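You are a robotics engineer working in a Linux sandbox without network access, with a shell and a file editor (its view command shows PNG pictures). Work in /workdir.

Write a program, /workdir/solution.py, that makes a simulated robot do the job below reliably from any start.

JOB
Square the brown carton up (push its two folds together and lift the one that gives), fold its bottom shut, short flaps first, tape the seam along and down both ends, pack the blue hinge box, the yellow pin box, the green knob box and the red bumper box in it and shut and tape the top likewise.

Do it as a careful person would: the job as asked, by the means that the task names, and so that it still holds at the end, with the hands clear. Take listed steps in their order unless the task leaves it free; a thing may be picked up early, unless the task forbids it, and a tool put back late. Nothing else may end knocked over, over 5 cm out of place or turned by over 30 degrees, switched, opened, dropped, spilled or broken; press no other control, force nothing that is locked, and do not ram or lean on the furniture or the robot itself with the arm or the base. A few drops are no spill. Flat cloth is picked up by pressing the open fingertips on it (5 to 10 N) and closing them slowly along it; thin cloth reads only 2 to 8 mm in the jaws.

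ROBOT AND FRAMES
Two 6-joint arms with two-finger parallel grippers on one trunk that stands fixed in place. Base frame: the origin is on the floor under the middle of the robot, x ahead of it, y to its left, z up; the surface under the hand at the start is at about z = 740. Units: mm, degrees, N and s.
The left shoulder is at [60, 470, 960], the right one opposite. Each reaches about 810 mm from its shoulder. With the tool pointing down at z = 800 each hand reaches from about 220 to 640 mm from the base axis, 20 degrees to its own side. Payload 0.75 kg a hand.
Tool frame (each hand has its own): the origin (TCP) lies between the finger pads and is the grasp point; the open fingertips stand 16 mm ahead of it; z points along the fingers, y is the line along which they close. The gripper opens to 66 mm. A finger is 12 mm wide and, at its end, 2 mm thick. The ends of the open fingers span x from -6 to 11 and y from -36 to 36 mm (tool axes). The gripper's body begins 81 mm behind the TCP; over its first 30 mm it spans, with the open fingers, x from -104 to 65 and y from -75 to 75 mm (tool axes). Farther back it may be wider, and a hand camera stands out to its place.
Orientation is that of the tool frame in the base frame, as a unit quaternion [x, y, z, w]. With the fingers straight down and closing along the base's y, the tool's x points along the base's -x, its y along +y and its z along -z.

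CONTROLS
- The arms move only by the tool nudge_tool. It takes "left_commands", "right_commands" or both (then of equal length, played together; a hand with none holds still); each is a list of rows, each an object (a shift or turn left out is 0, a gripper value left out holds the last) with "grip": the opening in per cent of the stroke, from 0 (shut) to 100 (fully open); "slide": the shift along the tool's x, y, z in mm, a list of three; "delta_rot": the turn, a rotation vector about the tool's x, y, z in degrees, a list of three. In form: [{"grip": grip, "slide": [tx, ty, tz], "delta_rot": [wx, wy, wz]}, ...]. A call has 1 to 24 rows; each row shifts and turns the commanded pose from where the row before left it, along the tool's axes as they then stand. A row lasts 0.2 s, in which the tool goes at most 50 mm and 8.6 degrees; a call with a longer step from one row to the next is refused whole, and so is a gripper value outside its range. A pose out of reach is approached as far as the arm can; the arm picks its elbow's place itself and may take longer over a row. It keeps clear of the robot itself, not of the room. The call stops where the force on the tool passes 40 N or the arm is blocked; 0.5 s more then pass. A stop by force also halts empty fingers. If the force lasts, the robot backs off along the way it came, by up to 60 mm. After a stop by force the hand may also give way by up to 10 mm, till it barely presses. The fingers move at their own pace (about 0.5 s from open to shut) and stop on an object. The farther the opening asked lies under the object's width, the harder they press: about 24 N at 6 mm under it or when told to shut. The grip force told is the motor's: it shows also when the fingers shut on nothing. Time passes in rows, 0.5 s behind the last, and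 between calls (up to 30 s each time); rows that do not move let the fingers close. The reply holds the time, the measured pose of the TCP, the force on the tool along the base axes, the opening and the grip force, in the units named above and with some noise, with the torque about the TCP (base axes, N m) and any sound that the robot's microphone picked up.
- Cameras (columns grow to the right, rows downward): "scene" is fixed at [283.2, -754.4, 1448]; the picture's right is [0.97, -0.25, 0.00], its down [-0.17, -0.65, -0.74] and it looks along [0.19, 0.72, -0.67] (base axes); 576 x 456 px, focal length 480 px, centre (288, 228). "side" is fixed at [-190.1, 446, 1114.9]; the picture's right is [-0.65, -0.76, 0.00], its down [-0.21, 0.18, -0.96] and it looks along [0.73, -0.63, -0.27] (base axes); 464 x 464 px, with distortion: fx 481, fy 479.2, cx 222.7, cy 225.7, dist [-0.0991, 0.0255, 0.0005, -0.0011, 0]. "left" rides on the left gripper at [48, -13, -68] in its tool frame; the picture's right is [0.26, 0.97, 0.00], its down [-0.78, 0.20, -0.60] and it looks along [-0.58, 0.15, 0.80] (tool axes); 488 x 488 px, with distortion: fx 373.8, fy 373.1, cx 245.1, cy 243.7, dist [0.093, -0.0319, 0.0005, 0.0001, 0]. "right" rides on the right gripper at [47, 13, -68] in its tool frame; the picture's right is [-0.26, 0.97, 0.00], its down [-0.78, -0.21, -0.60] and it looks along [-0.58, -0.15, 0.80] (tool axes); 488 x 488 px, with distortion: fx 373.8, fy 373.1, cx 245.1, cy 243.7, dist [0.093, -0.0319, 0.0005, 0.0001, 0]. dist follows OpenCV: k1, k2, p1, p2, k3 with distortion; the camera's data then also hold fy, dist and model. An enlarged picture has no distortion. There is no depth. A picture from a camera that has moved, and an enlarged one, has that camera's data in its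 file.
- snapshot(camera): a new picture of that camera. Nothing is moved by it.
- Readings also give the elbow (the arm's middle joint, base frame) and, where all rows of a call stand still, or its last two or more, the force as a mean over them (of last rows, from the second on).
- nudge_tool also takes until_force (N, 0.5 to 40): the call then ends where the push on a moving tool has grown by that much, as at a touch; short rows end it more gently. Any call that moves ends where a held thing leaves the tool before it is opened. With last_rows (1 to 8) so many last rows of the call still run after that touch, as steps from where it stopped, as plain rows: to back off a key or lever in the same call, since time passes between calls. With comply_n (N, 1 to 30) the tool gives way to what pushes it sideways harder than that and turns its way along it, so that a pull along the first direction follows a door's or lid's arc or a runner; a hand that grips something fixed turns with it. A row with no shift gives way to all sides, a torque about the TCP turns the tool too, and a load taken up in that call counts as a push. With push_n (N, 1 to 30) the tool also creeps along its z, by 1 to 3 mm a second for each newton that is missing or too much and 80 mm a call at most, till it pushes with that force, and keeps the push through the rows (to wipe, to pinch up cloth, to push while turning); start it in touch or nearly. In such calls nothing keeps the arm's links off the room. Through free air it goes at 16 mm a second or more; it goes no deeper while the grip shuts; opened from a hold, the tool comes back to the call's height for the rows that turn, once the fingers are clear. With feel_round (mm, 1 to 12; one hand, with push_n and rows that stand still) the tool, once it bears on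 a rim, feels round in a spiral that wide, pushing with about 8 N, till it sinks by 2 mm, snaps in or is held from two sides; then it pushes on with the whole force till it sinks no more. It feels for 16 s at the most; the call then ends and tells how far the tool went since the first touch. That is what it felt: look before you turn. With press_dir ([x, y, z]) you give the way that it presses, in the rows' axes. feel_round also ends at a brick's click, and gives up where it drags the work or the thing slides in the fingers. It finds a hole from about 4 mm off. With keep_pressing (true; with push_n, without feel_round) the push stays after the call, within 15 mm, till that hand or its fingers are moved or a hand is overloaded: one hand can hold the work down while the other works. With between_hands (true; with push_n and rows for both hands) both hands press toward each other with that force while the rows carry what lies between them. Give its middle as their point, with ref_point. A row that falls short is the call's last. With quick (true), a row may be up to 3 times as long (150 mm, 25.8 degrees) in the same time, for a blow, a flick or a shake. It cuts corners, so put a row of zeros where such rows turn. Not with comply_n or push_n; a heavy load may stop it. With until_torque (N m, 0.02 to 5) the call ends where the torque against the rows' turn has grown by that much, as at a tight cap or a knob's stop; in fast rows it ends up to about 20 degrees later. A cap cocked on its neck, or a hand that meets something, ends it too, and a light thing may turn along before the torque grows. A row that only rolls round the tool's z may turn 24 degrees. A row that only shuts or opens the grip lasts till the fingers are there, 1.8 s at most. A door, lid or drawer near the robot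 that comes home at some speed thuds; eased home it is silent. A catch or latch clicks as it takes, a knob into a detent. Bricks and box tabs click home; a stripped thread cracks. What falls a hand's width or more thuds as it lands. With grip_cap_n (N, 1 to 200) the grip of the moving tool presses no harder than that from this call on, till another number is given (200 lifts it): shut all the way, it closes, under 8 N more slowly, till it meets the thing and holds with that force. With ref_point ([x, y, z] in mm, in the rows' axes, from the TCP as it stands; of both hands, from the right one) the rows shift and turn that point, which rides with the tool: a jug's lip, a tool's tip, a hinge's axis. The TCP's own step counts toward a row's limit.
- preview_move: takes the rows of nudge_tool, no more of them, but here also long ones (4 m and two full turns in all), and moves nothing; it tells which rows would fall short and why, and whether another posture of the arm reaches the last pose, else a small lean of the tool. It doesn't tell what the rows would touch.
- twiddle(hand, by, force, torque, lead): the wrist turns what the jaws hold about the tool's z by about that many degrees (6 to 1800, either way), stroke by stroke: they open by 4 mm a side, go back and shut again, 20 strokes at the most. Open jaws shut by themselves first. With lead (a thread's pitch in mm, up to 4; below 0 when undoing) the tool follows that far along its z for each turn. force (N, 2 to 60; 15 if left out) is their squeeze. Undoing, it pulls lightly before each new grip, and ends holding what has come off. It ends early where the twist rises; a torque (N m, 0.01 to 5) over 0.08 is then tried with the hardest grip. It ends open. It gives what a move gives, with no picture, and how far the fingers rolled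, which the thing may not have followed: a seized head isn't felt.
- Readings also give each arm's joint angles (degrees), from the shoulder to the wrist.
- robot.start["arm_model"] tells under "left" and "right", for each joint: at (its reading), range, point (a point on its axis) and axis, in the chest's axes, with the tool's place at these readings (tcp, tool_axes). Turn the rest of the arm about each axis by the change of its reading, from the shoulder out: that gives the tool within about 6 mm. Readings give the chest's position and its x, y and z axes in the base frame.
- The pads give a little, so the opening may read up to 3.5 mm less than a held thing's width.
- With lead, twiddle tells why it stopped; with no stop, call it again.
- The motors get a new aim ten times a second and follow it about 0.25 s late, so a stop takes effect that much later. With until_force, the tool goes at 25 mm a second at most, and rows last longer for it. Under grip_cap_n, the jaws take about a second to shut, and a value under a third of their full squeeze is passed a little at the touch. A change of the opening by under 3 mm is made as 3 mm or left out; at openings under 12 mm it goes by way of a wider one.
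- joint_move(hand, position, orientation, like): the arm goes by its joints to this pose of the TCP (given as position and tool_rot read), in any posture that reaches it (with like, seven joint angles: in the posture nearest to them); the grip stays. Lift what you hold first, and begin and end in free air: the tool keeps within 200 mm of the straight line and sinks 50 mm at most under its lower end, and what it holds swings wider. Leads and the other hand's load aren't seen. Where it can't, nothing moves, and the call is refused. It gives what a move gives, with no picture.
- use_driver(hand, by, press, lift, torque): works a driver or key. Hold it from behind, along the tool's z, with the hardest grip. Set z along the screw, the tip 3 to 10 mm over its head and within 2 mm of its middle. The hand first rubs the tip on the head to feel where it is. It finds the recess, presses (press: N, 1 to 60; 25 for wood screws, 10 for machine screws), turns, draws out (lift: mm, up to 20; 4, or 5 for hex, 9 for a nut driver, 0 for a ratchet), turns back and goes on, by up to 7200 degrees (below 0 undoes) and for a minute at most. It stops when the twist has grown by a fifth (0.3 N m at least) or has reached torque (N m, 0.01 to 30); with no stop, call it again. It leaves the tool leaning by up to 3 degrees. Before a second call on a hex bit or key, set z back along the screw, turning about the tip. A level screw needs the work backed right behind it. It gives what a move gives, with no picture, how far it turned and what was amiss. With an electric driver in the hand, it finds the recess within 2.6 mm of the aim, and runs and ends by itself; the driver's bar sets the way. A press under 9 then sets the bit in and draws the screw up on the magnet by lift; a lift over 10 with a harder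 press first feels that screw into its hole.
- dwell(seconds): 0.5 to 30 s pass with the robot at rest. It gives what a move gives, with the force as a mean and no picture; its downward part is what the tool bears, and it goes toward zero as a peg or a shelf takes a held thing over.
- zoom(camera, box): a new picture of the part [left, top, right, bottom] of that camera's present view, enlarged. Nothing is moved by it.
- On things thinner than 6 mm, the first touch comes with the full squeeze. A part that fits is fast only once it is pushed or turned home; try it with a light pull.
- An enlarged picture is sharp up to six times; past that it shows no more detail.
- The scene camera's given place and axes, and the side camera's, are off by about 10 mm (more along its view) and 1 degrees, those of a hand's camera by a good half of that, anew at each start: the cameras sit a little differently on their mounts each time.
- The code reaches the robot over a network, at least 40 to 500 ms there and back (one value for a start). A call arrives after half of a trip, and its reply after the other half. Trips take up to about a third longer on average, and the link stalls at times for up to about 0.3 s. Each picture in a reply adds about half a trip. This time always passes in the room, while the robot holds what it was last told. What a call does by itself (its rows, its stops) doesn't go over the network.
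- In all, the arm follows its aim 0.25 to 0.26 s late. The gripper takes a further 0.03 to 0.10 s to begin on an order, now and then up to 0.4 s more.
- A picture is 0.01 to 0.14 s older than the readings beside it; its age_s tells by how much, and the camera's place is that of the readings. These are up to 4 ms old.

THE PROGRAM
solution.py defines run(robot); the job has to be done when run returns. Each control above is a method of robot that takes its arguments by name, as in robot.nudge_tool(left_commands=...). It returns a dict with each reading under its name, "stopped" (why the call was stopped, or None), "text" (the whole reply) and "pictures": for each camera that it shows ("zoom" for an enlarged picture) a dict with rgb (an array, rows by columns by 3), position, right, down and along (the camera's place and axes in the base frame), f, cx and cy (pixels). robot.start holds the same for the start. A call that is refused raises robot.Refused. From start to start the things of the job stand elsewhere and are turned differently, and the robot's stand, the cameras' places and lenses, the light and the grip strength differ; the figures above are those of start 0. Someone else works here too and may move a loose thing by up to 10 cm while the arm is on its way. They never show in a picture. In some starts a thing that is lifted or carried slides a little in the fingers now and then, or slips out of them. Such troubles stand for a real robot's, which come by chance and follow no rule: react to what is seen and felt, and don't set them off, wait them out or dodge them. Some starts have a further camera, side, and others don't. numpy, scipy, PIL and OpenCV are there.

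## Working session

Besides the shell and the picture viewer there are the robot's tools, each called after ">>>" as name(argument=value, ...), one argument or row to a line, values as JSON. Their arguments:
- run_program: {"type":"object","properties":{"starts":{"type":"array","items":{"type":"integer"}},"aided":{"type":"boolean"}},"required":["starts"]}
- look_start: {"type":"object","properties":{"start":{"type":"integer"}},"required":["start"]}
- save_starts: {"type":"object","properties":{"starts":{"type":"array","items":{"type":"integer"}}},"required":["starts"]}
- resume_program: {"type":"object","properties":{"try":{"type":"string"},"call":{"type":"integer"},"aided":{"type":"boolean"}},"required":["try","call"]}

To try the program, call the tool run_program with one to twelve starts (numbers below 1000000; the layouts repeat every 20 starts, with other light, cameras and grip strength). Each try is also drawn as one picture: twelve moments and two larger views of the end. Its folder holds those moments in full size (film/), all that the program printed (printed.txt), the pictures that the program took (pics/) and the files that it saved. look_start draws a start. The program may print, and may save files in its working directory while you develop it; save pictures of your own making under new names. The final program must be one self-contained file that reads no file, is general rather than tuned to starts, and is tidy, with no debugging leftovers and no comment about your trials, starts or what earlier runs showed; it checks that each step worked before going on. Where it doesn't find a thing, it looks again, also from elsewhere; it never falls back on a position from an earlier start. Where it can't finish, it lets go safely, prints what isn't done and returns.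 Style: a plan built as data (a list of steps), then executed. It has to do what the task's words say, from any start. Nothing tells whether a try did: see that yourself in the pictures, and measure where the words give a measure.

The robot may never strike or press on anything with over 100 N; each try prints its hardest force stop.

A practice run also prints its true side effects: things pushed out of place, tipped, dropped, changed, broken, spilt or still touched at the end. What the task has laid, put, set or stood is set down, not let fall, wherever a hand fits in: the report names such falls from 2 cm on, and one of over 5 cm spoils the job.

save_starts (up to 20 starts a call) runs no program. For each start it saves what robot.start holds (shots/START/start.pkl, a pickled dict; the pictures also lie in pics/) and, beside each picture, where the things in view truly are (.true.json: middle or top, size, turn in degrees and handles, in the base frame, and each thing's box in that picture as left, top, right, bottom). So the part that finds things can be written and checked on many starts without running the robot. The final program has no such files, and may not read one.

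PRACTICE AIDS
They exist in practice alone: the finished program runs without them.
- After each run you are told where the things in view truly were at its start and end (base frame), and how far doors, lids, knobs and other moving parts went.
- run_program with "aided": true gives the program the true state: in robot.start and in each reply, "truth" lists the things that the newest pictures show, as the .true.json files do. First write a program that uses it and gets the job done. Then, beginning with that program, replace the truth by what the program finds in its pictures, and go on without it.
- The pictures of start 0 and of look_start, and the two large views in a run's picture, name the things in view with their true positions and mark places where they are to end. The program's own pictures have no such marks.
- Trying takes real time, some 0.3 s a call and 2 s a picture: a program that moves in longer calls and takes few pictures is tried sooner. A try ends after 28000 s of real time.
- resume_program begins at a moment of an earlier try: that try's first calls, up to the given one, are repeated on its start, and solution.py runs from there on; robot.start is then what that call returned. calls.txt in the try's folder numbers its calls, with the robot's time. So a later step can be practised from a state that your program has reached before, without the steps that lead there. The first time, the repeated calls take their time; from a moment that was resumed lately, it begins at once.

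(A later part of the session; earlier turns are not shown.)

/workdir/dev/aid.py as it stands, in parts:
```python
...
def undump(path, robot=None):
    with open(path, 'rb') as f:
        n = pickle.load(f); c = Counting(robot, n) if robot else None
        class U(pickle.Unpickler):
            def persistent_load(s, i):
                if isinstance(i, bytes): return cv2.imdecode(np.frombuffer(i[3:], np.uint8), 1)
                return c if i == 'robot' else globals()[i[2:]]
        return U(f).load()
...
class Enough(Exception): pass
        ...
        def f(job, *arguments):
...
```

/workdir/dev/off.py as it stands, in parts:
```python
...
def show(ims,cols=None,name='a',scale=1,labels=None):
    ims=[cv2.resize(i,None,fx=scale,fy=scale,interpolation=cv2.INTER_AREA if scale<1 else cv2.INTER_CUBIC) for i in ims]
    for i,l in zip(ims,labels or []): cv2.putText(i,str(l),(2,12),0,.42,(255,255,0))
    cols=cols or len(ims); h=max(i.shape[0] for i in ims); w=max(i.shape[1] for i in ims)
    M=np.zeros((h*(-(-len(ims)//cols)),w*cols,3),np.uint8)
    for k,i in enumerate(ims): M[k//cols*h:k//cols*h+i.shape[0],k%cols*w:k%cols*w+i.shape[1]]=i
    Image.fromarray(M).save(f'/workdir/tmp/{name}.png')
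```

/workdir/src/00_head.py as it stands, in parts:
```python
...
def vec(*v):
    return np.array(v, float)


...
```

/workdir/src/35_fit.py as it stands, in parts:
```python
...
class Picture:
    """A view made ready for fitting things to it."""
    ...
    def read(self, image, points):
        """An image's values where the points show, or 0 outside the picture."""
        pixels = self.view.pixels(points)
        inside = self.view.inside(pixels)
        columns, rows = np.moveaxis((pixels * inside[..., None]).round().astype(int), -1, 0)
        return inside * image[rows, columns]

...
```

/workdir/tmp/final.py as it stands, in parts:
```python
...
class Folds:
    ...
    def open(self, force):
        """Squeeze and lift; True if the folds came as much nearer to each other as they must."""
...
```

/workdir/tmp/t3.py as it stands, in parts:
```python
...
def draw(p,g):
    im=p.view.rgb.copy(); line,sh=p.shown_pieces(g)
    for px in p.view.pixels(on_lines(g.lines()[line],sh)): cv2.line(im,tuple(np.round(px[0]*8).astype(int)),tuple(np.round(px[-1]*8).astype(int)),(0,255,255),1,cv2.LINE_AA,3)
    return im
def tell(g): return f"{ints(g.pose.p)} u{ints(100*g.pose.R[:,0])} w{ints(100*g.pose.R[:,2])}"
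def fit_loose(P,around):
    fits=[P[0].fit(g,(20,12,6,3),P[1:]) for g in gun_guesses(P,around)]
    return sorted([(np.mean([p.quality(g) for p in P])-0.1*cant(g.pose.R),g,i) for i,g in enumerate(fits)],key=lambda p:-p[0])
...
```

View /workdir/tmp/a.png

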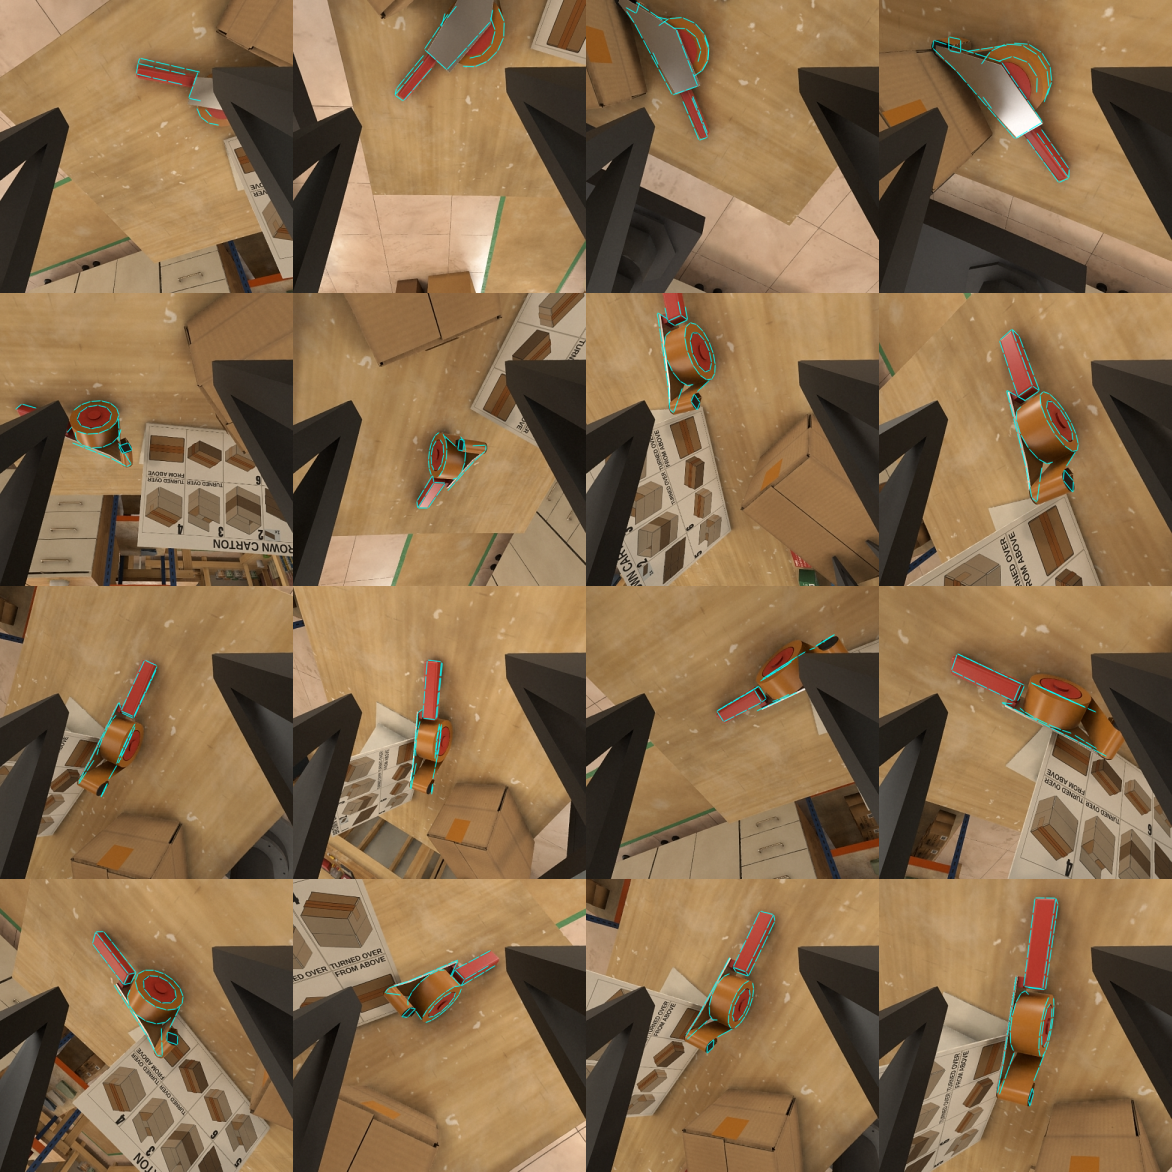

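```bash
cd /workdir && cat src/60_tape.py src/90_plan.py; cat runs/110_start374/notes.txt | head -120
```

```text
# ---------------------------------------------------------------- taping

TAIL = 45.0   # how far the tape goes down each end
CLIMB, PLUMB, DESCENT = -12.0, 10.0, 60.0   # the gun's lean on the first end, on the seam and on the last end


def gun_over(carton, x, up, lean):
    """The gun's pose with its roller over the seam's line, so far above the shut end."""
    R = ry(lean) @ np.column_stack([-Z, -X, Y])
    return carton @ Pose(vec(x, 0, Carton.LID + up) - R @ Gun.ROLLER, R)


def gun_ways(job, lying):
    """The tool's poses that raise the lying gun on its head, and those that carry it to the carton."""
    grasp, ways = job.hold.inv() if job.hold else Gun.GRASP, []
    over = gun_over(job.carton.pose, -175, -52, CLIMB)(grasp.p)
    for swing in (100, 70, 40, -100, -70):
        rising = []
        for angle in (0, 10, 20, 30, 40, 48, 55, 62, 70):
            pose = lying.turned(lying.R[:, 1] * angle, lying(Gun.NOSE))
            pose = pose + (lying(grasp.p) - pose(grasp.p)) * (1, 1, 0)
            rising.append(pose.turned(Z * swing * angle / 70, pose(grasp.p)) @ grasp)
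        first, last = lying.yaw + swing, job.carton.pose.yaw + 90 - 360 * (swing < 0)
        carried = [Pose(rising[-1].p + 60 * Z + share * (over - rising[-1].p - 60 * Z),
                        axes(rz(first + (last - first) * (0.1 + 0.9 * share)) @ X, x=-Z) @ grasp.R)
                   for share in np.linspace(0, 1, 7)]
        ways.append((job.rig.arms["right"].room(rising + carried), rising, carried))
    return max(ways, key=lambda way: way[0])[1:]


def homing_way(job, gun):
    """The grasp on the butt of the fallen gun, and the tool's poses that lay it about in its place.

    It pivots between the pads and comes to hang; tilting the hand then sets its nose ahead.
    If it stood on edge, it is let go leaning toward its flat side.
    """
    butt, (_, v, w), ways = gun.pose(Gun.BUTT), gun.pose.R.T, []
    across, slant = (v, 0) if abs(v[2]) < abs(w[2]) else (-w, -40)
    raised = at_level(butt, min(butt[2] + 285, TABLE + 400)) - job.rig.arms["right"].shoulder
    raised = job.rig.arms["right"].shoulder + raised * [*[min(1, 470 / norm(raised))] * 2, 1]
    for side, pitch, askew, around in product((1, -1), (0, 25, -25), (0, 25, -25), (0, 360)):
        first = Pose(at_level(butt, max(butt[2], TABLE + 23)),
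                     turn(pitch * across) @ axes(across[2] * across - Z, y=side * across))
        last = placed(*job.gun_home(Gun.BUTT + 4 * Z), job.gun_home.yaw + askew)
        laying = [last @ Pose(275 * vec(1 - cos(angle), 0, sin(angle)),
                              rx(slant * (1 - angle / 70)) @ axes(down(X, 90 - 0.65 * angle), y=side * Y))
                  for angle in range(70, -1, -10)]
        swing = (last.yaw + atan2(*across[:2])) % 360 - around
        hanging = [Pose(at_level(raised + share * (laying[0].p - raised), raised[2]),
                        rz(share * swing) @ axes(-Z, y=side * across)) for share in np.linspace(0, 1, 7)]
        way = [*hanging, Pose(hanging[-1].p, laying[0].R), *laying]
        ease = job.rig.ease("right", [first, *way], but=(gun.name, "table"))
        ways.append((min(ease, 12) - (abs(pitch) + abs(askew)) / 10 - abs(swing) / 100, gun.pose.inv() @ first, way))
    return max(ways, key=lambda way: way[0])[1:]


def fetch_gun_home(job):
    """Bring a gun that has slipped out of the fingers back to about its place, the right side up."""
    rig, gun = job.rig, job.gun
    for _ in range(4):
        rig.blocks[gun.name] = loose = find_fallen_gun(job)
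        gun.pose = loose.pose
        gun.rest()
        if max(gun.pose.gap(loose.pose)) < 10 and max(np.divide(gun.pose.gap(job.gun_home), (110, 45))) < 1:
            gun.fallen, rig.blocks[gun.name] = False, gun
            return
        _, way = take(job, "right", loose, lambda: homing_way(job, loose), 50, 200)
        try:
            rig.move("right", *way, step=12, swing=4)
        finally:
            gun.pose, rig.blocks[gun.name] = placed(*rig.pose("right").p, job.gun_home.yaw) @ Pose(-Gun.BUTT), gun
            gun.rest()
        note(job, "laid", "right")
        rig.grip("right", 56)
        rig.move("right", way[-1].back(90), step=12)
    raise Failed("the tape gun does not come to lie the right side up")


def take_gun(job):
    rig, gun = job.rig, job.gun
    if gun.fallen:
        fetch_gun_home(job)
    take(job, "right", gun, lambda: (Gun.GRASP, sum(gun_ways(job, gun.pose), [])), 50, 200)
    gun.rest()
    job.hold = Gun.GRASP.inv()
    job.gun_home = job.gun_home or gun.pose
    rising, carried = gun_ways(job, gun.pose)
    rig.wait()
    see_roller(job)
    rig.load["right"] = (2.0, np.zeros(3))
    rig.move("right", *rising[1:], step=12, swing=4)
    see_roller(job)
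    rig.load["right"] = (Gun.WEIGHT, job.hold(Gun.BALANCE))
    rig.held["right"] = [np.c_[job.hold(Gun.BALLS[:, :3]), Gun.BALLS[:, 3]]]
    rig.move("right", *carried, step=20, swing=6)
    see_roller(job)


def roll(job, x, up, lean, along=0.0, press=0.0):
    """The tool's pose that has the roller at a place, pushing along the seam and down.

    The gun twists between the soft pads, so the hand turns past it by as much.
    """
    pose = job.carton.pose
    gun, force = gun_over(pose, x, up, lean), pose.R @ vec(along, 0, -press)
    tool = gun @ job.hold.inv()
    job.rig.point["right"] = job.hold(Gun.ROLLER)
    torque = np.cross(gun(Gun.ROLLER) - tool.p, force) + np.cross(gun(Gun.BALANCE) - tool.p, Gun.WEIGHT * Z)
    return tool.turned(gun.R[:, 2] * (torque @ gun.R[:, 2]) / 120, tool.p).pushing(force)


def pin(pose, up=0.0, force=0.0, along=0.0):
    """The left hand's shut fingers on the far flap, out of the gun's way."""
    tool = fingertip(vec(80, -66, Carton.LID + up), down(rz(-55) @ -X, 30), Z)
    return (pose @ tool).pushing(pose.R @ vec(along, 0, -force))


def unrolling(rig):
    """Whether tape was heard to come off the roll, without tearing."""
    sounds = rig.heard()
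    return "rip" in sounds and "snap" not in sounds


def tape_first_end(job):
    """Roll up the right end wall."""
    rig, carton, wall = job.rig, job.carton, -Carton.END - Gun.ROLLER_RADIUS
    holding = rig.aimed("left").pushing(-24 * Z)
    for force in (5.5, 7.5, 9):
        rig.move("right", roll(job, wall - 15, -TAIL, CLIMB), step=8)
        rig.settle(["right"], 1.5)
        rig.heard()
        rig.move_both({"right": [roll(job, wall, -TAIL, CLIMB), roll(job, wall, -TAIL, CLIMB, force)],
                       "left": [holding, holding.pushing(holding.force - 3 * carton.pose.R[:, 0])]}, step=3)
        rig.move("right", roll(job, wall, 10 - TAIL, CLIMB, force), step=5)
        x, _, up = see_roller(job)
        taken = "rip" in rig.heard()
        if taken:
            rig.move("right", roll(job, wall, 8 - TAIL - up, CLIMB, force), step=6)
            rig.heard()
            note(job, "wall top", "right")
        carton.pose = carton.pose @ Pose(max(0, x - wall) * X)   # it may slide under the push
        if taken:
            break
        rig.move_both({"right": [roll(job, wall - 15, 10 - TAIL, CLIMB)], "left": [holding]}, step=8)
    else:
        raise Failed("the tape does not take on the first end")
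    way = ((-138, 4, CLIMB), (-139, 25, CLIMB), (-130, 35, 0), (-112, 30, PLUMB))
    rig.move_both({"right": [roll(job, *place) for place in way], "left": [holding] * 4}, step=8)


def roll_along(job, x):
    job.rig.move("right", roll(job, x, Gun.ROLLER_RADIUS, PLUMB, 0.5, 9), step=8)
    return norm((see_roller(job) - (x, 0, Gun.ROLLER_RADIUS)) / (20, 25, 9)) < 1


def tape_seam(job):
    """Roll along the seam; once the tape holds the flaps, the left hand makes way."""
    rig, pose = job.rig, job.carton.pose
    for x in (-112, -102):
        rig.move("right", roll(job, x, 30, PLUMB), step=8)
        see_roller(job)
        rig.move("right", roll(job, x, 24, PLUMB))
        rig.settle(["right"], 1.5)
        rig.move("right", roll(job, x, Gun.ROLLER_RADIUS, PLUMB), step=4)
        if roll_along(job, x + 2):
            break
        rig.move("right", roll(job, -139, 10, PLUMB), roll(job, -139, 30, PLUMB), step=8)
    if not (roll_along(job, -45) and unrolling(rig)):
        raise Failed("the tape does not take on the seam")
    holding, job.flaps_held = rig.aimed("left"), False
    rig.move("left", holding.pushing(0 * Z), holding + 25 * Z, step=8)
    note(job, "left off", "left")
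    rig.grip("left", 0)
    rig.travel("left", pin(pose, 30), pin(pose))
    rig.move("left", pin(pose, 5), pin(pose), pin(pose, force=14), step=6)
    if not all(roll_along(job, x) and unrolling(rig) for x in (30, 112)):
        raise Failed("the roller leaves the seam")
    note(job, "rolled", "left")


def tape_last_end(job):
    """Roll down the left end wall and tilt the blade into the tape."""
    rig, carton, pose = job.rig, job.carton, job.carton.pose
    over_the_edge = (114, 14, PLUMB), (124, 28, 15), (150, 24, 35)
    rig.move("right", *[roll(job, *place) for place in over_the_edge], step=10, swing=5)
    aim = -16
    for _ in range(3):
        rig.move("right", roll(job, 158, aim, DESCENT), step=10, swing=5)
        rig.settle(["right"], 10, tries=2)
        up = see_roller(job)[2]
        if up < -4:
            break
        aim -= up + 10
    rig.move_both({"right": [roll(job, 130, aim, DESCENT), roll(job, 130, aim, DESCENT, -5.5)],
                   "left": [pin(pose, force=18), pin(pose, force=22, along=3)]}, step=4)
    for _ in range(3):
        x, _, up = see_roller(job)
        if x < Carton.END:
            raise Failed("the roller has missed the last end")
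        if up < 4 - TAIL:
            break
        aim -= up + TAIL
        rig.move("right", roll(job, 130, aim, DESCENT, -5.5), step=6)
    if not unrolling(rig):
        raise Failed("the tape does not take on the last end")
    carton.pose = pose @ Pose((x - Carton.END - Gun.ROLLER_RADIUS) * X)
    for x, lean in ((138, 32), (138, 24), (134, 20)):
        rig.move("right", roll(job, x, -TAIL, lean, -4), step=6, swing=3)
        note(job, "cut", "right")
        if "snap" in rig.heard():
            break
    else:
        raise Failed("the blade does not cut the tape")
    rig.move_both({"right": [roll(job, 146, -TAIL, 30), roll(job, 180, 8 - TAIL, 25), roll(job, 180, 40, 10)],
                   "left": [pin(pose, force=12)] * 3}, step=15)
    rig.move("left", pin(pose), pin(pose, 40), step=10)
    carton.taped = True
    rig.park("left")


def lift_gun_off(job):
    """If the gun is at the carton, take it back over the top to the right end."""
    gun = job.carton.pose.inv() @ job.rig.aimed("right") @ job.hold
    (x, y, up), lean = gun(Gun.ROLLER) - Carton.LID * Z, atan2(-gun.R[0, 0], -gun.R[2, 0])
    if abs(x) > 195 or abs(y) > 50:
        return
    way = [(-175, max(up, -TAIL), CLIMB)] if x < -130 else [(x, 50, lean), (min(x, 100), 50, 0), (-175, 50, CLIMB)]
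    if x > 130 and up < 30:
        way[:1] = [(180, up + 8, lean), (180, 40, 10)]
    job.rig.move("right", *[roll(job, *place) for place in way], step=25)


def lay_gun_down(job):
    """Go back along the way that the gun came, from wherever on it the hand is."""
    rig = job.rig
    lift_gun_off(job)
    fit_hold(job, rig.look("right"))
    rising, carried = gun_ways(job, job.gun_home)
    way = [*rising, rising[-1] + 15 * Z, *carried]
    here = np.argmin([norm(rig.aimed("right").gap(pose)) for pose in way])
    rig.point["right"] = np.zeros(3)
    if here >= len(rising):
        rig.move("right", *way[here:len(rising) - 1:-1], step=25, swing=6)
        rig.move("right", rising[-1], step=10)
    rig.load["right"], rig.held["right"] = (2.0, np.zeros(3)), []
    rig.move("right", *rising[here::-1], step=12, swing=4)
    rig.load["right"] = (0.0, np.zeros(3))
    rig.move("right", rising[0])
    note(job, "down", "right")
    rig.grip("right", 50)
    job.hold, job.gun.pose, rig.blocks[Gun.name] = None, job.gun_home, job.gun
    rig.move("right", rising[0].back(90), step=15)


def put_gun_back(job):
    """If the gun slips out of the fingers, it is taken to lie under them till it is seen."""
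    rig, gun = job.rig, job.gun
    for _ in range(4):
        if job.hold and abs(rig.width("right") - Gun.breadth) > 8:
            gun.pose, gun.fallen, rig.blocks[Gun.name] = rig.pose("right") @ job.hold, True, gun
            gun.rest()
            job.hold, rig.held["right"] = None, []
            rig.load["right"], rig.point["right"] = (0.0, np.zeros(3)), np.zeros(3)
        if not job.hold:
            return
        with suppress(Failed):
            lay_gun_down(job)
    raise Failed("the tape gun cannot be laid down")


def check_gun(job):
    if job.gun.fallen:
        fetch_gun_home(job)
    shift, twist = see(job, job.gun).gap(job.gun_home)
    note(job, f"gun back {shift:.0f} mm {twist:.0f} deg")
    if shift > 35 or twist > 20:
        take_gun(job)
        put_gun_back(job)
        raise Failed("the tape gun did not lie where it was")


def tape_shows(picture, carton, points):
    """Whether most of these points of the seam's line are redder than the card on both sides."""
    middle, *sides = [picture.redness(carton.pose(points + y * Y)) for y in (0, 40, -40)]
    return (middle > np.max(sides, 0) + 0.08).mean() > 0.7


def check_tape(job):
    """Look at both ends; the tape has to show along the seam and down each of them."""
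    carton = job.carton
    for hand in ("right", "left"):
        end = SIDE[hand] * (Carton.END - 0.7)
        seam = np.linspace((0, 0, Carton.LID), (0.9 * end, 0, Carton.LID), 8)
        tail = np.linspace((end, 0, Carton.LID - 12), (end, 0, Carton.LID - 32), 5)
        eyes = []
        for _ in range(3):
            picture = look_at(job.rig, hand, carton.pose(np.vstack([seam[::2], tail])), eyes, distance=380)
            if picture and recognise(picture, carton) and all(tape_shows(picture, carton, p) for p in (seam, tail)):
                break
        else:
            raise Failed(f"the tape does not show at the {hand} end")
    job.rig.park("left")


# ---------------------------------------------------------------- the plan

class Job:
    """What the steps know and hand on."""

    def __init__(self, robot):
        self.rig = Rig(robot)
        self.carton = Carton(placed(0, 0, TABLE + 6.5, 90, -90), Carton.FLAT)
        self.gun = Gun(Pose((TABLE + Gun.HEIGHT) * Z))
        self.gun_home = None      # where the gun lay
        self.hold = None          # the gun's pose in the right tool's frame, while it is held
        self.wedged = False       # the right hand, between the short flaps
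        self.flaps_held = False   # by the left hand, till the tape holds them
        self.boxes = {name: Box(name, *facts) for name, *facts in BOXES}
        self.rig.blocks.update(FURNITURE)


def get_ready(job):
    rig = job.rig
    for hand in HANDS:
        rig.jump(hand, rig.PARKED[hand])
    views = survey(rig)
    pairs = match_views(views)
    fit_joint_zeros(rig, views, pairs)
    spots = matched_spots(views, pairs)
    lift = (TABLE - table_height(spots)) * Z
    rig.shift(lift)
    note(job, f"lift {lift[2]:.1f}")
    rig.blocks["board"] = standing_board(spots + lift)
    things = [job.carton, job.gun, *job.boxes.values()]
    find(job, things)
    rig.blocks.update({thing.name: thing for thing in things})


def look_at_carton(job):
    see(job, job.carton)


def shut_and_tape(end, place):
    return [[("bring the carton into place", drag, place),
             (f"hold the {end}'s short flaps flat", wedge_short_flaps),
             (f"fold the {end}'s far flap", fold_far_flap),
             (f"fold the {end}'s near flap", fold_near_flap)],
            [(f"hold the {end} shut", hold_flaps),
             ("take the tape gun", take_gun),
             (f"tape the {end}'s first end", tape_first_end),
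             (f"tape the {end}'s seam", tape_seam),
             (f"tape the {end}'s last end", tape_last_end),
             ("put the tape gun back", put_gun_back),
             (f"check the {end}'s tape", check_tape)],
            [("see that the tape gun lies where it did", check_gun)]]


FLAT_PLACE = placed(381, -245, TABLE + 6.5, 90, -90)
PACKING_PLACE = placed(398, -203, TABLE + Carton.LID, 130)
ATTEMPTS = 6

# Stages of steps (what, function, arguments); when a step fails, its stage is begun again.
PLAN = [
    [("set the arms and find the things", get_ready)],
    [("square the carton up", square_up, FLAT_PLACE)],
    [("stand it bottom up", stand_up, placed(385, -170, TABLE + Carton.RIM, 90))],
    [("fold the bottom's short flaps", fold_short_flaps)],
    *shut_and_tape("bottom", placed(385, -185, TABLE + Carton.RIM, 129)),
    [("lay the carton on its side", tip_over, placed(440, -230, TABLE + Carton.FLANK, 105, -90))],
    [("stand it on its bottom", raise_up, placed(394, -203, TABLE + Carton.LID, 130))],
    [("bring the carton into place", drag, PACKING_PLACE)],
    *[[(f"pack the {name}", pack_box, name)] for name, *_ in BOXES],
    [("look at the packed carton", look_at_carton), ("fold the top's short flaps", fold_short_flaps)],
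    *shut_and_tape("top", PACKING_PLACE),
]


def let_go(job):
    """Put the gun back and draw the hands away; the left one stays if the flaps need it."""
    rig = job.rig
    with suppress(Failed):
        put_gun_back(job)
    free = [hand for hand, busy in (("left", job.flaps_held), ("right", job.hold)) if not (busy or rig.parked(hand))]
    with suppress(Failed):
        rig.move_both({hand: [rig.aimed(hand).pushing(0 * Z)] for hand in free or ["right"]}, step=3)
    for hand in free:
        with suppress(Failed):
            if hand == "right" and job.wedged:
                pull_wedge(job)
            rig.grip(hand, max(40, rig.width(hand)), grip_cap_n=200)
            rig.back_off(hand)
            rig.park(hand)
    if not job.flaps_held:
        job.carton.spring_back()


def attempt(job, stage, again):
    """Go through a stage's steps; True if they all worked."""
    what = "look at the carton"
    try:
        if again and Carton.name in job.rig.blocks:
            look_at_carton(job)
        for what, step, *arguments in stage:
            step(job, *arguments)
    except Failed as why:
        print(f"Could not {what}: {why}.")
        let_go(job)
        return False
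    return True


def run(robot):
    job = Job(robot)
    for number, stage in enumerate(PLAN):
        if not any(attempt(job, stage, again) for again in range(ATTEMPTS)):
            job.flaps_held = False
            let_go(job)
            print("Not done:", "; ".join(what for stage in PLAN[number:] for what, *_ in stage))
            return
    print("Done: the carton is packed and taped at both ends.")
IN HAND #263
DROP h #266 true ?
#283 loose 0.06 0.00 [ 552.3 -636.6  794.3] [-0.9 -0.1 -0.4] Le[1,0,5] f[-1,1,-21] w66 | d[-2,-8,0] r[0,0,0] k2 u[90,90,90,90]
#286 loose 0.24 0.25 [ 563.1 -634.9  771. ] [-0. -0.  1.] Le[2,0,5] f[-1,2,-21] w66 Re[0,0,-2] f[-2,1,4] w66 | d[-2,-8,0] r[0,0,0] k2 u[90,90,90,90]
#289 loose 0.25 0.27 [ 562.8 -634.4  772.8] [ 0. -0.  1.] Le[2,1,5] f[-2,3,-20] w66 | d[-2,-8,0] r[0,0,0] k2 u[90,90,90,90]
true ?
FOUND [563,-634,773] u[7,100,2] w[2,-2,100]
#292 saw tape q0.28 at[563,-635,773] 86 moved[0,0] 0
#298 glance tape True q0.24 moved[0,-1,1] -1
#299 at the thing Le[2,1,5] f[-1,1,-21] w66 | d[-2,-8,0] r[0,0,0] k2 u[90,90,90,90]
#300 gripped 22.0 Le[2,1,5] f[-1,1,-21] w66 | d[-2,-8,0] r[0,0,0] k2 u[90,90,90,90]
#304 laid Le[2,1,5] f[-1,2,-21] w66 Re[-1,-1,0] f[1,0,-4] w22 | d[-2,-8,0] r[0,0,0] k2 u[90,90,90,90]
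#317 loose 0.25 0.24 [ 471.1 -556.6  772.6] [-0.  0.  1.] Le[3,1,5] f[-1,2,-21] w66 Re[-2,0,0] f[-7,-1,0] w66 | d[-2,-8,0] r[0,0,0] k2 u[90,90,90,90]
#320 loose 0.26 0.28 [ 471.1 -555.8  772. ] [-0. -0.  1.] Le[3,1,5] f[-1,2,-21] w66 | d[-2,-8,0] r[0,0,0] k2 u[90,90,90,90]
true ?
FOUND [471,-556,772] u[97,22,2] w[-1,-4,100]
#323 saw tape q0.33 at[471,-557,769] 13 moved[0,-1] -0
#332 glance tape True q0.24 moved[-1,0,3] 0 err[-6,-4,3] -0.4
#333 at the thing Le[3,1,5] f[-2,2,-21] w66 Re[1,0,2] f[4,-1,-3] w50 | d[-2,-8,0] r[0,0,0] k2 u[90,90,90,90]
#334 gripped 21.6 Le[3,1,5] f[-2,2,-21] w66 Re[2,-1,1] f[0,1,-1] w22 | d[-2,-8,0] r[0,0,0] k2 u[90,90,90,90]
#336 hold[-41,-15,-2] phi45 tw-0 roller[-449,40,-154] Le[3,1,5] f[-2,2,-21] w66 Re[2,-1,1] f[4,-1,-5] w22 | d[-2,-8,0] r[0,0,0] k2 u[90,90,90,90] | roller[-447,38,-159] lean90
#339 hold[-41,-15,-2] phi46 tw0 roller[-317,117,-165] Le[3,1,5] f[-2,2,-21] w66 Re[2,2,-1] f[-3,1,7] w22 | d[-2,-8,0] r[0,0,0] k2 u[90,90,90,90] | roller[-320,125,-168] lean-15
#342 hold[-41,-15,-2] phi46 tw0 roller[-210,3,-61] Le[3,1,5] f[-2,2,-21] w66 Re[0,2,1] f[-1,0,3] w22 | d[-2,-8,0] r[0,0,0] k2 u[90,90,90,90] | roller[-212,1,-62] lean0
IN HAND #342
DROP ('w',12) #346 true ?
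#360 loose 0.18 0.21 [ 476.4 -393.9  763.7] [-0.1  0.1 -1. ] Le[3,1,5] f[-2,2,-21] w66 | d[-2,-8,0] r[0,0,0] k2 u[90,90,90,90]
#363 loose 0.16 0.12 [ 475.8 -393.2  761.6] [-0.1  0.2 -1. ] Le[3,1,5] f[-2,2,-21] w66 Re[0,0,1] f[1,0,-1] w66 | d[-2,-8,0] r[0,0,0] k2 u[90,90,90,90]
true ?
FOUND [476,-393,762] u[63,77,8] w[-9,17,-98]
#366 saw tape q0.16 at[475,-393,768] 46 moved[-1,0] -4
#371 glance tape False q-0.05 moved[0,0,0] 0
#376 saw tape q0.16 at[468,-390,764] 47 moved[-7,3] 1
#383 glance tape False q-0.04 moved[0,0,0] 0
#388 saw tape q0.17 at[462,-387,763] 44 moved[-6,3] -3
#393 glance tape False q-0.04 moved[0,0,0] 0
#398 saw tape q0.17 at[458,-384,763] 41 moved[-4,2] -2
#404 glance tape True q0.19 moved[-12,0,-6] -0
#405 at the thing Le[3,1,5] f[-2,2,-21] w66 Re[0,-1,4] f[7,3,-15] w49 | d[-3,-8,0] r[0,0,0] k2 u[90,90,90,90]
#406 gripped 22.0 Le[3,1,5] f[-2,2,-21] w66 Re[3,-3,1] f[-1,3,0] w22 | d[-3,-8,0] r[0,0,0] k2 u[90,90,90,90]
#411 laid Le[3,2,4] f[-1,1,-20] w66 Re[3,-3,10] f[8,-3,-28] w22 | d[-2,-8,0] r[0,0,0] k2 u[90,90,90,90]
#424 loose 0.26 0.26 [ 475.  -562.2  772. ] [-0.  0.  1.] Le[3,1,5] f[-2,2,-21] w66 | d[-2,-8,0] r[0,0,0] k2 u[90,90,90,90]
#427 loose 0.26 0.27 [ 474.5 -561.9  772.8] [-0.  0.  1.] Le[3,1,5] f[-2,2,-21] w66 Re[1,-1,0] f[-1,0,-1] w66 | d[-2,-8,0] r[0,0,0] k2 u[90,90,90,90]
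true ?
FOUND [474,-562,773] u[98,21,1] w[-1,0,100]
#430 saw tape q0.30 at[474,-563,769] 12 moved[-1,-1] -0
#436 glance tape True q0.22 moved[0,-1,2] 0 err[-6,-4,2] 0.1
#437 at the thing Le[3,1,5] f[-2,2,-21] w66 Re[0,-1,2] f[13,-3,-11] w50 | d[-2,-8,0] r[0,0,0] k2 u[90,90,90,90]
#438 gripped 21.6 Le[3,1,5] f[-2,2,-21] w66 Re[0,-1,1] f[10,-2,-9] w22 | d[-2,-8,0] r[0,0,0] k2 u[90,90,90,90]
#440 hold[-42,-15,-2] phi44 tw-0 roller[-457,42,-154] Le[3,1,5] f[-2,2,-21] w66 Re[1,-1,1] f[7,-1,-7] w22 | d[-2,-8,0] r[0,0,0] k2 u[90,90,90,90] | roller[-455,40,-159] lean90
#443 hold[-43,-15,-1] phi47 tw1 roller[-317,120,-168] Le[3,1,5] f[-2,2,-21] w66 Re[-1,2,-3] f[0,1,6] w22 | d[-2,-8,0] r[0,0,0] k2 u[90,90,90,90] | roller[-320,127,-171] lean-17
#446 hold[-47,-15,-2] phi46 tw0 roller[-207,5,-71] Le[3,1,5] f[-2,2,-21] w66 Re[-1,3,-3] f[2,0,3] w22 | d[-2,-8,0] r[0,0,0] k2 u[90,90,90,90] | roller[-207,4,-73] lean-1
IN HAND #446
   #447 heard thud
DROP ('w',16) #449 true ?
#463 loose 0.14 0.23 [ 599.6 -561.7  795.8] [-0.8  0.3 -0.6] Le[3,1,5] f[-2,2,-21] w66 Re[-2,-1,1] f[4,0,-3] w66 | d[-1,-8,0] r[0,0,0] k2 u[90,90,90,90]
#466 loose 0.11 0.16 [ 600.8 -561.6  796.5] [-0.8  0.2 -0.5] Le[3,1,5] f[-2,2,-21] w66 Re[0,-1,0] f[0,0,-1] w66 | d[-1,-8,0] r[0,0,0] k2 u[90,90,90,90]
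true ?
FOUND [601,-562,797] u[-1,91,42] w[-82,24,-52]
#469 saw tape q0.18 at[599,-580,794] 90 moved[-2,-19] 0
#479 glance tape False q-0.07 moved[0,0,0] 0
#484 saw tape q0.17 at[600,-562,798] 91 moved[1,19] 0
#493 glance tape True q0.13 moved[-5,-9,4] 1
#494 at the thing Le[3,2,5] f[-2,2,-21] w66 | d[-1,-8,0] r[0,0,0] k2 u[90,90,90,90]
#495 not gripped 0.0 Le[3,2,5] f[-2,2,-21] w66 | d[-1,-8,0] r[0,0,0] k2 u[90,90,90,90]
#502 saw tape q0.20 at[606,-522,804] 98 moved[10,49] 6
#505 saw tape q0.10 at[611,-527,805] 95 moved[5,-5] -2
#515 glance tape True q0.14 moved[-7,-3,-1] 2
#516 at the thing Le[3,2,5] f[-2,2,-21] w66 | d[-1,-8,0] r[0,0,0] k2 u[90,90,90,90]
#517 not gripped 0.0 Le[3,2,5] f[-1,1,-20] w66 | d[-1,-8,0] r[0,0,0] k2 u[90,90,90,90]
#524 saw tape q0.18 at[604,-510,804] 97 moved[-1,21] -1
#533 glance tape True q0.13 moved[-3,-8,-1] 0
#534 at the thing Le[3,2,4] f[-1,1,-20] w66 | d[-1,-8,0] r[0,0,0] k2 u[90,90,90,90]
#535 not gripped 0.0 Le[3,2,4] f[-1,1,-20] w66 | d[-1,-8,0] r[0,0,0] k2 u[90,90,90,90]
#542 saw tape q0.18 at[608,-481,805] 101 moved[7,37] 4
#545 saw tape q0.11 at[600,-482,802] 107 moved[-8,-2] 6
#553 glance tape True q0.12 moved[8,-2,2] -6
#554 at the thing Le[3,2,4] f[-1,1,-20] w66 | d[-1,-8,0] r[0,0,0] k2 u[90,90,90,90]
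#555 not gripped 0.0 Le[3,2,5] f[-1,1,-20] w66 | d[-1,-8,0] r[0,0,0] k2 u[90,90,90,90]
   #556 text: ["right hand out of reach,approached as far as the arm can: row 1 (row 1: the arm can't take that pose from this posture; short by 0.0 mm and 3.0 degrees)"]
FAILED #557 the right hand does not get hold of the tape gun
#572 loose 0.20 0.17 [ 611.5 -487.6  817.1] [ 0.9 -0.   0.5] Le[3,1,5] f[-2,2,-21] w66 Re[-2,1,-1] f[-1,0,4] w66 | d[-1,-8,0] r[0,0,0] k2 u[90,90,90,90]
#575 loose 0.21 0.23 [ 618.6 -477.1  794.2] [-0.9 -0.  -0.5] Le[3,1,5] f[-2,2,-21] w66 Re[-1,0,-1] f[-2,1,3] w66 | d[-1,-8,0] r[0,0,0] k2 u[90,90,90,90]
#578 loose 0.17 0.09 [ 622.1 -475.7  787.5] [-0.9 -0.  -0.4] Le[3,1,5] f[-2,2,-21] w66 | d[-1,-8,0] r[0,0,0] k2 u[90,90,90,90]
#581 loose 0.17 0.19 [ 622.  -475.4  787.8] [-0.9 -0.  -0.4] Le[3,1,5] f[-2,2,-21] w66 | d[-1,-8,0] r[0,0,0] k2 u[90,90,90,90]
true ?
FOUND [622,-475,788] u[-17,94,28] w[-90,-3,-44]
#584 saw tape q0.21 at[623,-475,787] 99 moved[1,1] -1
#592 glance tape True q0.16 moved[-4,-5,-10] 4
#593 at the thing Le[3,2,4] f[-1,1,-20] w66 | d[-1,-8,0] r[0,0,0] k2 u[90,90,90,90]
#594 not gripped 0.0 Le[3,2,4] f[-1,1,-20] w66 | d[-1,-8,0] r[0,0,0] k2 u[90,90,90,90]
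#600 saw tape q0.15 at[634,-477,772] 95 moved[15,3] -8
#603 saw tape q0.14 at[628,-479,775] 99 moved[-6,-2] 4
#610 glance tape True q0.17 moved[-4,-8,-2] 3
#611 at the thing Le[3,2,4] f[-1,1,-20] w66 | d[-1,-8,0] r[0,0,0] k2 u[90,90,90,90]
#612 not gripped 0.0 Le[3,2,4] f[-1,1,-20] w66 | d[-1,-8,0] r[0,0,0] k2 u[90,90,90,90]
#618 saw tape q0.15 at[639,-483,770] 95 moved[16,4] -7
#621 saw tape q0.13 at[631,-484,773] 98 moved[-8,-1] 3
#628 glance tape True q0.19 moved[-3,-8,-2] 2
#629 at the thing Le[3,2,4] f[-1,1,-20] w66 | d[-1,-8,0] r[0,0,0] k2 u[90,90,90,90]
#630 not gripped 0.0 Le[3,2,4] f[-1,1,-20] w66 | d[-1,-8,0] r[0,0,0] k2 u[90,90,90,90]
#636 saw tape q0.16 at[642,-489,769] 94 moved[15,3] -7
#645 glance tape False q0.00 moved[0,0,0] 0
#650 saw tape q0.17 at[641,-494,768] 94 moved[-1,-5] 0
#657 glance tape False q0.04 moved[0,0,0] 0
FAILED #658 the right hand does not get hold of the tape gun
#672 loose 0.18 0.24 [ 634.4 -495.5  780.4] [-0.9  0.  -0.4] Le[3,1,5] f[-2,2,-21] w66 | d[-1,-8,0] r[0,0,0] k2 u[90,90,90,90]
#675 loose 0.16 0.12 [ 631.2 -492.6  786.1] [-0.9  0.  -0.5] Le[3,1,5] f[-2,2,-21] w66 | d[-1,-8,0] r[0,0,0] k2 u[90,90,90,90]
true ?
FOUND [631,-493,786] u[-12,94,33] w[-89,4,-45]
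#678 saw tape q0.14 at[630,-491,792] 97 moved[-2,2] 0
#685 glance tape True q0.16 moved[-2,-8,-11] 2
#686 at the thing Le[3,2,4] f[-1,1,-20] w66 | d[-1,-8,0] r[0,0,0] k2 u[90,90,90,90]
#687 not gripped 0.0 Le[3,2,4] f[-1,1,-20] w66 | d[-1,-8,0] r[0,0,0] k2 u[90,90,90,90]
#693 saw tape q0.15 at[641,-502,783] 97 moved[13,-3] -3
#702 glance tape True q0.11 moved[-11,-1,2] 4
#703 at the thing Le[3,2,4] f[-1,1,-20] w66 | d[-1,-8,0] r[0,0,0] k2 u[90,90,90,90]
#704 not gripped 0.0 Le[3,2,4] f[-1,1,-20] w66 | d[-1,-8,0] r[0,0,0] k2 u[90,90,90,90]
#710 saw tape q0.21 at[638,-502,782] 95 moved[9,1] -5
#716 glance tape True q0.12 moved[-10,-1,2] 4
#717 at the thing Le[3,2,4] f[-1,1,-20] w66 | d[-1,-8,0] r[0,0,0] k2 u[90,90,90,90]
```

```bash
cd /workdir && time python3 tmp/t6.py; cat dev/off.py; nproc
```

```text
0.25/15 !0.06/2 0.17/0 0.25/1 0.24/0 0.16/0 0.23/4 0.16/3
0.19/14 0.22/0 0.22/2 0.19/3 0.20/6 !0.16/15 0.18/0 !0.16/15
0.12/6 0.13/5 0.19/0 0.17/2 0.18/0 0.19/9 0.12/7 0.17/1
0.16/3 0.19/2 0.18/4 0.18/1 0.15/1 0.22/5 0.17/4 !0.10/1
[474, -392, 765] u[67, 74, 5] w[-5, 11, -99]
0.17/0 0.15/2 0.14/1 0.16/3 0.14/0 0.17/0 0.15/0 0.15/0
[584, -560, 791] u[-1, 93, 35] w[-100, -2, 1]
0.15/2 !0.12/14 !0.12/15 0.16/12 0.15/7 !0.12/15 0.16/12 !0.10/6
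[611, -478, 793] u[-22, 88, 43] w[-94, -7, -33]
0.17/5 !0.13/11 !0.13/9 !0.14/0 0.17/5 !0.27/10 !0.26/1 !0.27/10
[612, -494, 790] u[-17, 92, 36] w[-98, -19, 0]
0.20/5 0.20/5 0.20/5 0.21/10 0.21/0 0.21/2 0.21/10 0.20/0
import glob,sys,os
for f in sorted(glob.glob('/workdir/src/*.py'))+['/workdir/dev/aid.py']: exec(compile(open(f).read(),f,'exec'))
RESUME=None; LAST=99; PICTURES=True; TRUTH=('things','carton','gun','box','hold')
from PIL import Image
def ortho(v,z,x0,x1,y0,y1,res=1.0,grid=50,F=None):
    xs=np.arange(x1,x0,-res); ys=np.arange(y1,y0,-res)
    P=np.stack([*np.meshgrid(xs,ys,indexing='ij'),np.full((len(xs),len(ys)),z)],-1)
    u=v.pixels(P if F is None else F(P)).astype(np.float32); im=cv2.remap(v.rgb,u[...,0],u[...,1],cv2.INTER_CUBIC)
    if grid:
        for x in range(-(-x0//grid)*grid,x1,grid):
            r=int((x1-x)/res); im[min(r,len(xs)-1),::3]=(0,255,255); cv2.putText(im,str(x),(0,r),0,.35,(255,255,255))
        for y in range(-(-y0//grid)*grid,y1,grid):
            c=int((y1-y)/res); im[::3,min(c,len(ys)-1)]=(0,255,255); cv2.putText(im,str(y),(c,10),0,.35,(255,255,255))
    return im
def show(ims,cols=None,name='a',scale=1,labels=None):
    ims=[cv2.resize(i,None,fx=scale,fy=scale,interpolation=cv2.INTER_AREA if scale<1 else cv2.INTER_CUBIC) for i in ims]
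    for i,l in zip(ims,labels or []): cv2.putText(i,str(l),(2,12),0,.42,(255,255,0))
    cols=cols or len(ims); h=max(i.shape[0] for i in ims); w=max(i.shape[1] for i in ims)
    M=np.zeros((h*(-(-len(ims)//cols)),w*cols,3),np.uint8)
    for k,i in enumerate(ims): M[k//cols*h:k//cols*h+i.shape[0],k%cols*w:k%cols*w+i.shape[1]]=i
    Image.fromarray(M).save(f'/workdir/tmp/{name}.png')
2
real	2m26.208s
user	2m49.312s
sys	0m0.251s
```

```bash
cd /workdir && cat > tmp/t7.py <<'E'
__name__='x'; exec(open('/workdir/tmp/t3.py').read())
def R(a,b): return [f for f in sorted(glob.glob('/workdir/runs/110_start374/see_*.pk')) if a<=int(f.split('see_')[1][:3])<=b and ('loose' in f or 'tape' in f)]
ims=[]
for F in (R(450,484),R(560,584)):
    print([f.split('/')[-1] for f in F])
    P=[Picture(undump(f)['view']) for f in F]
    rnd=np.random.default_rng(2)
    for k in range(5):
        sel=rnd.choice(len(P),3,replace=False); r=fit_loose([P[i] for i in sel],vec(430,-520,0))
        print(sel,' | '.join(f'{q:.2f}/{i} {tell(g)}' for q,g,i in r[:2]))
    g=r[0][1]; ims+=[draw(p,g) for p in P[:8]]
show(ims,4,scale=.6)
E
python3 tmp/t7.py
```

```text
['see_457_loose.pk', 'see_460_loose.pk', 'see_463_loose.pk', 'see_466_loose.pk', 'see_469_tape.pk', 'see_484_tape.pk']
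[1 0 3] 0.14/2 [584, -560, 790] u[-1, 94, 35] w[-100, -1, 1] | 0.14/8 [583, -560, 791] u[-1, 94, 35] w[-100, -1, 1]
[3 0 2] 0.15/2 [584, -560, 791] u[-1, 94, 35] w[-100, -1, 1] | 0.08/0 [594, -562, 781] u[1, 93, 37] w[-95, 12, -28]
[5 4 3] 0.18/6 [576, -550, 844] u[-15, 75, 65] w[-86, 23, -46] | 0.18/4 [589, -565, 823] u[7, 94, 33] w[85, -23, 47]
[1 2 0] 0.06/13 [515, -500, 873] u[-49, 10, 87] w[86, -9, 50] | 0.06/9 [528, -519, 888] u[-34, 2, 94] w[93, -9, 34]
[5 2 1] 0.10/10 [603, -549, 791] u[0, 89, 46] w[-86, 23, -45] | 0.10/15 [601, -562, 787] u[6, 93, 35] w[-86, 23, -46]
['see_566_loose.pk', 'see_569_loose.pk', 'see_572_loose.pk', 'see_575_loose.pk', 'see_578_loose.pk', 'see_581_loose.pk', 'see_584_tape.pk']
[1 0 4] 0.25/14 [602, -479, 791] u[-23, 90, 36] w[-97, -25, 0] | 0.25/1 [603, -479, 791] u[-23, 90, 36] w[-97, -25, -1]
[4 0 2] 0.25/0 [603, -479, 790] u[-23, 90, 36] w[-97, -25, 0] | 0.25/11 [602, -480, 791] u[-23, 90, 36] w[-97, -25, 0]
[6 5 4] 0.27/10 [602, -479, 792] u[-23, 91, 35] w[-97, -25, 0] | 0.27/8 [602, -480, 792] u[-23, 91, 35] w[-97, -25, 0]
[1 3 0] 0.18/5 [619, -476, 790] u[-17, 92, 35] w[-88, 2, -47] | 0.15/9 [616, -480, 809] u[-13, 96, 25] w[89, 0, 45]
[6 3 1] 0.17/5 [620, -476, 790] u[-16, 93, 34] w[-88, 2, -47] | 0.15/7 [614, -483, 813] u[-14, 95, 28] w[90, 1, 43]
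```

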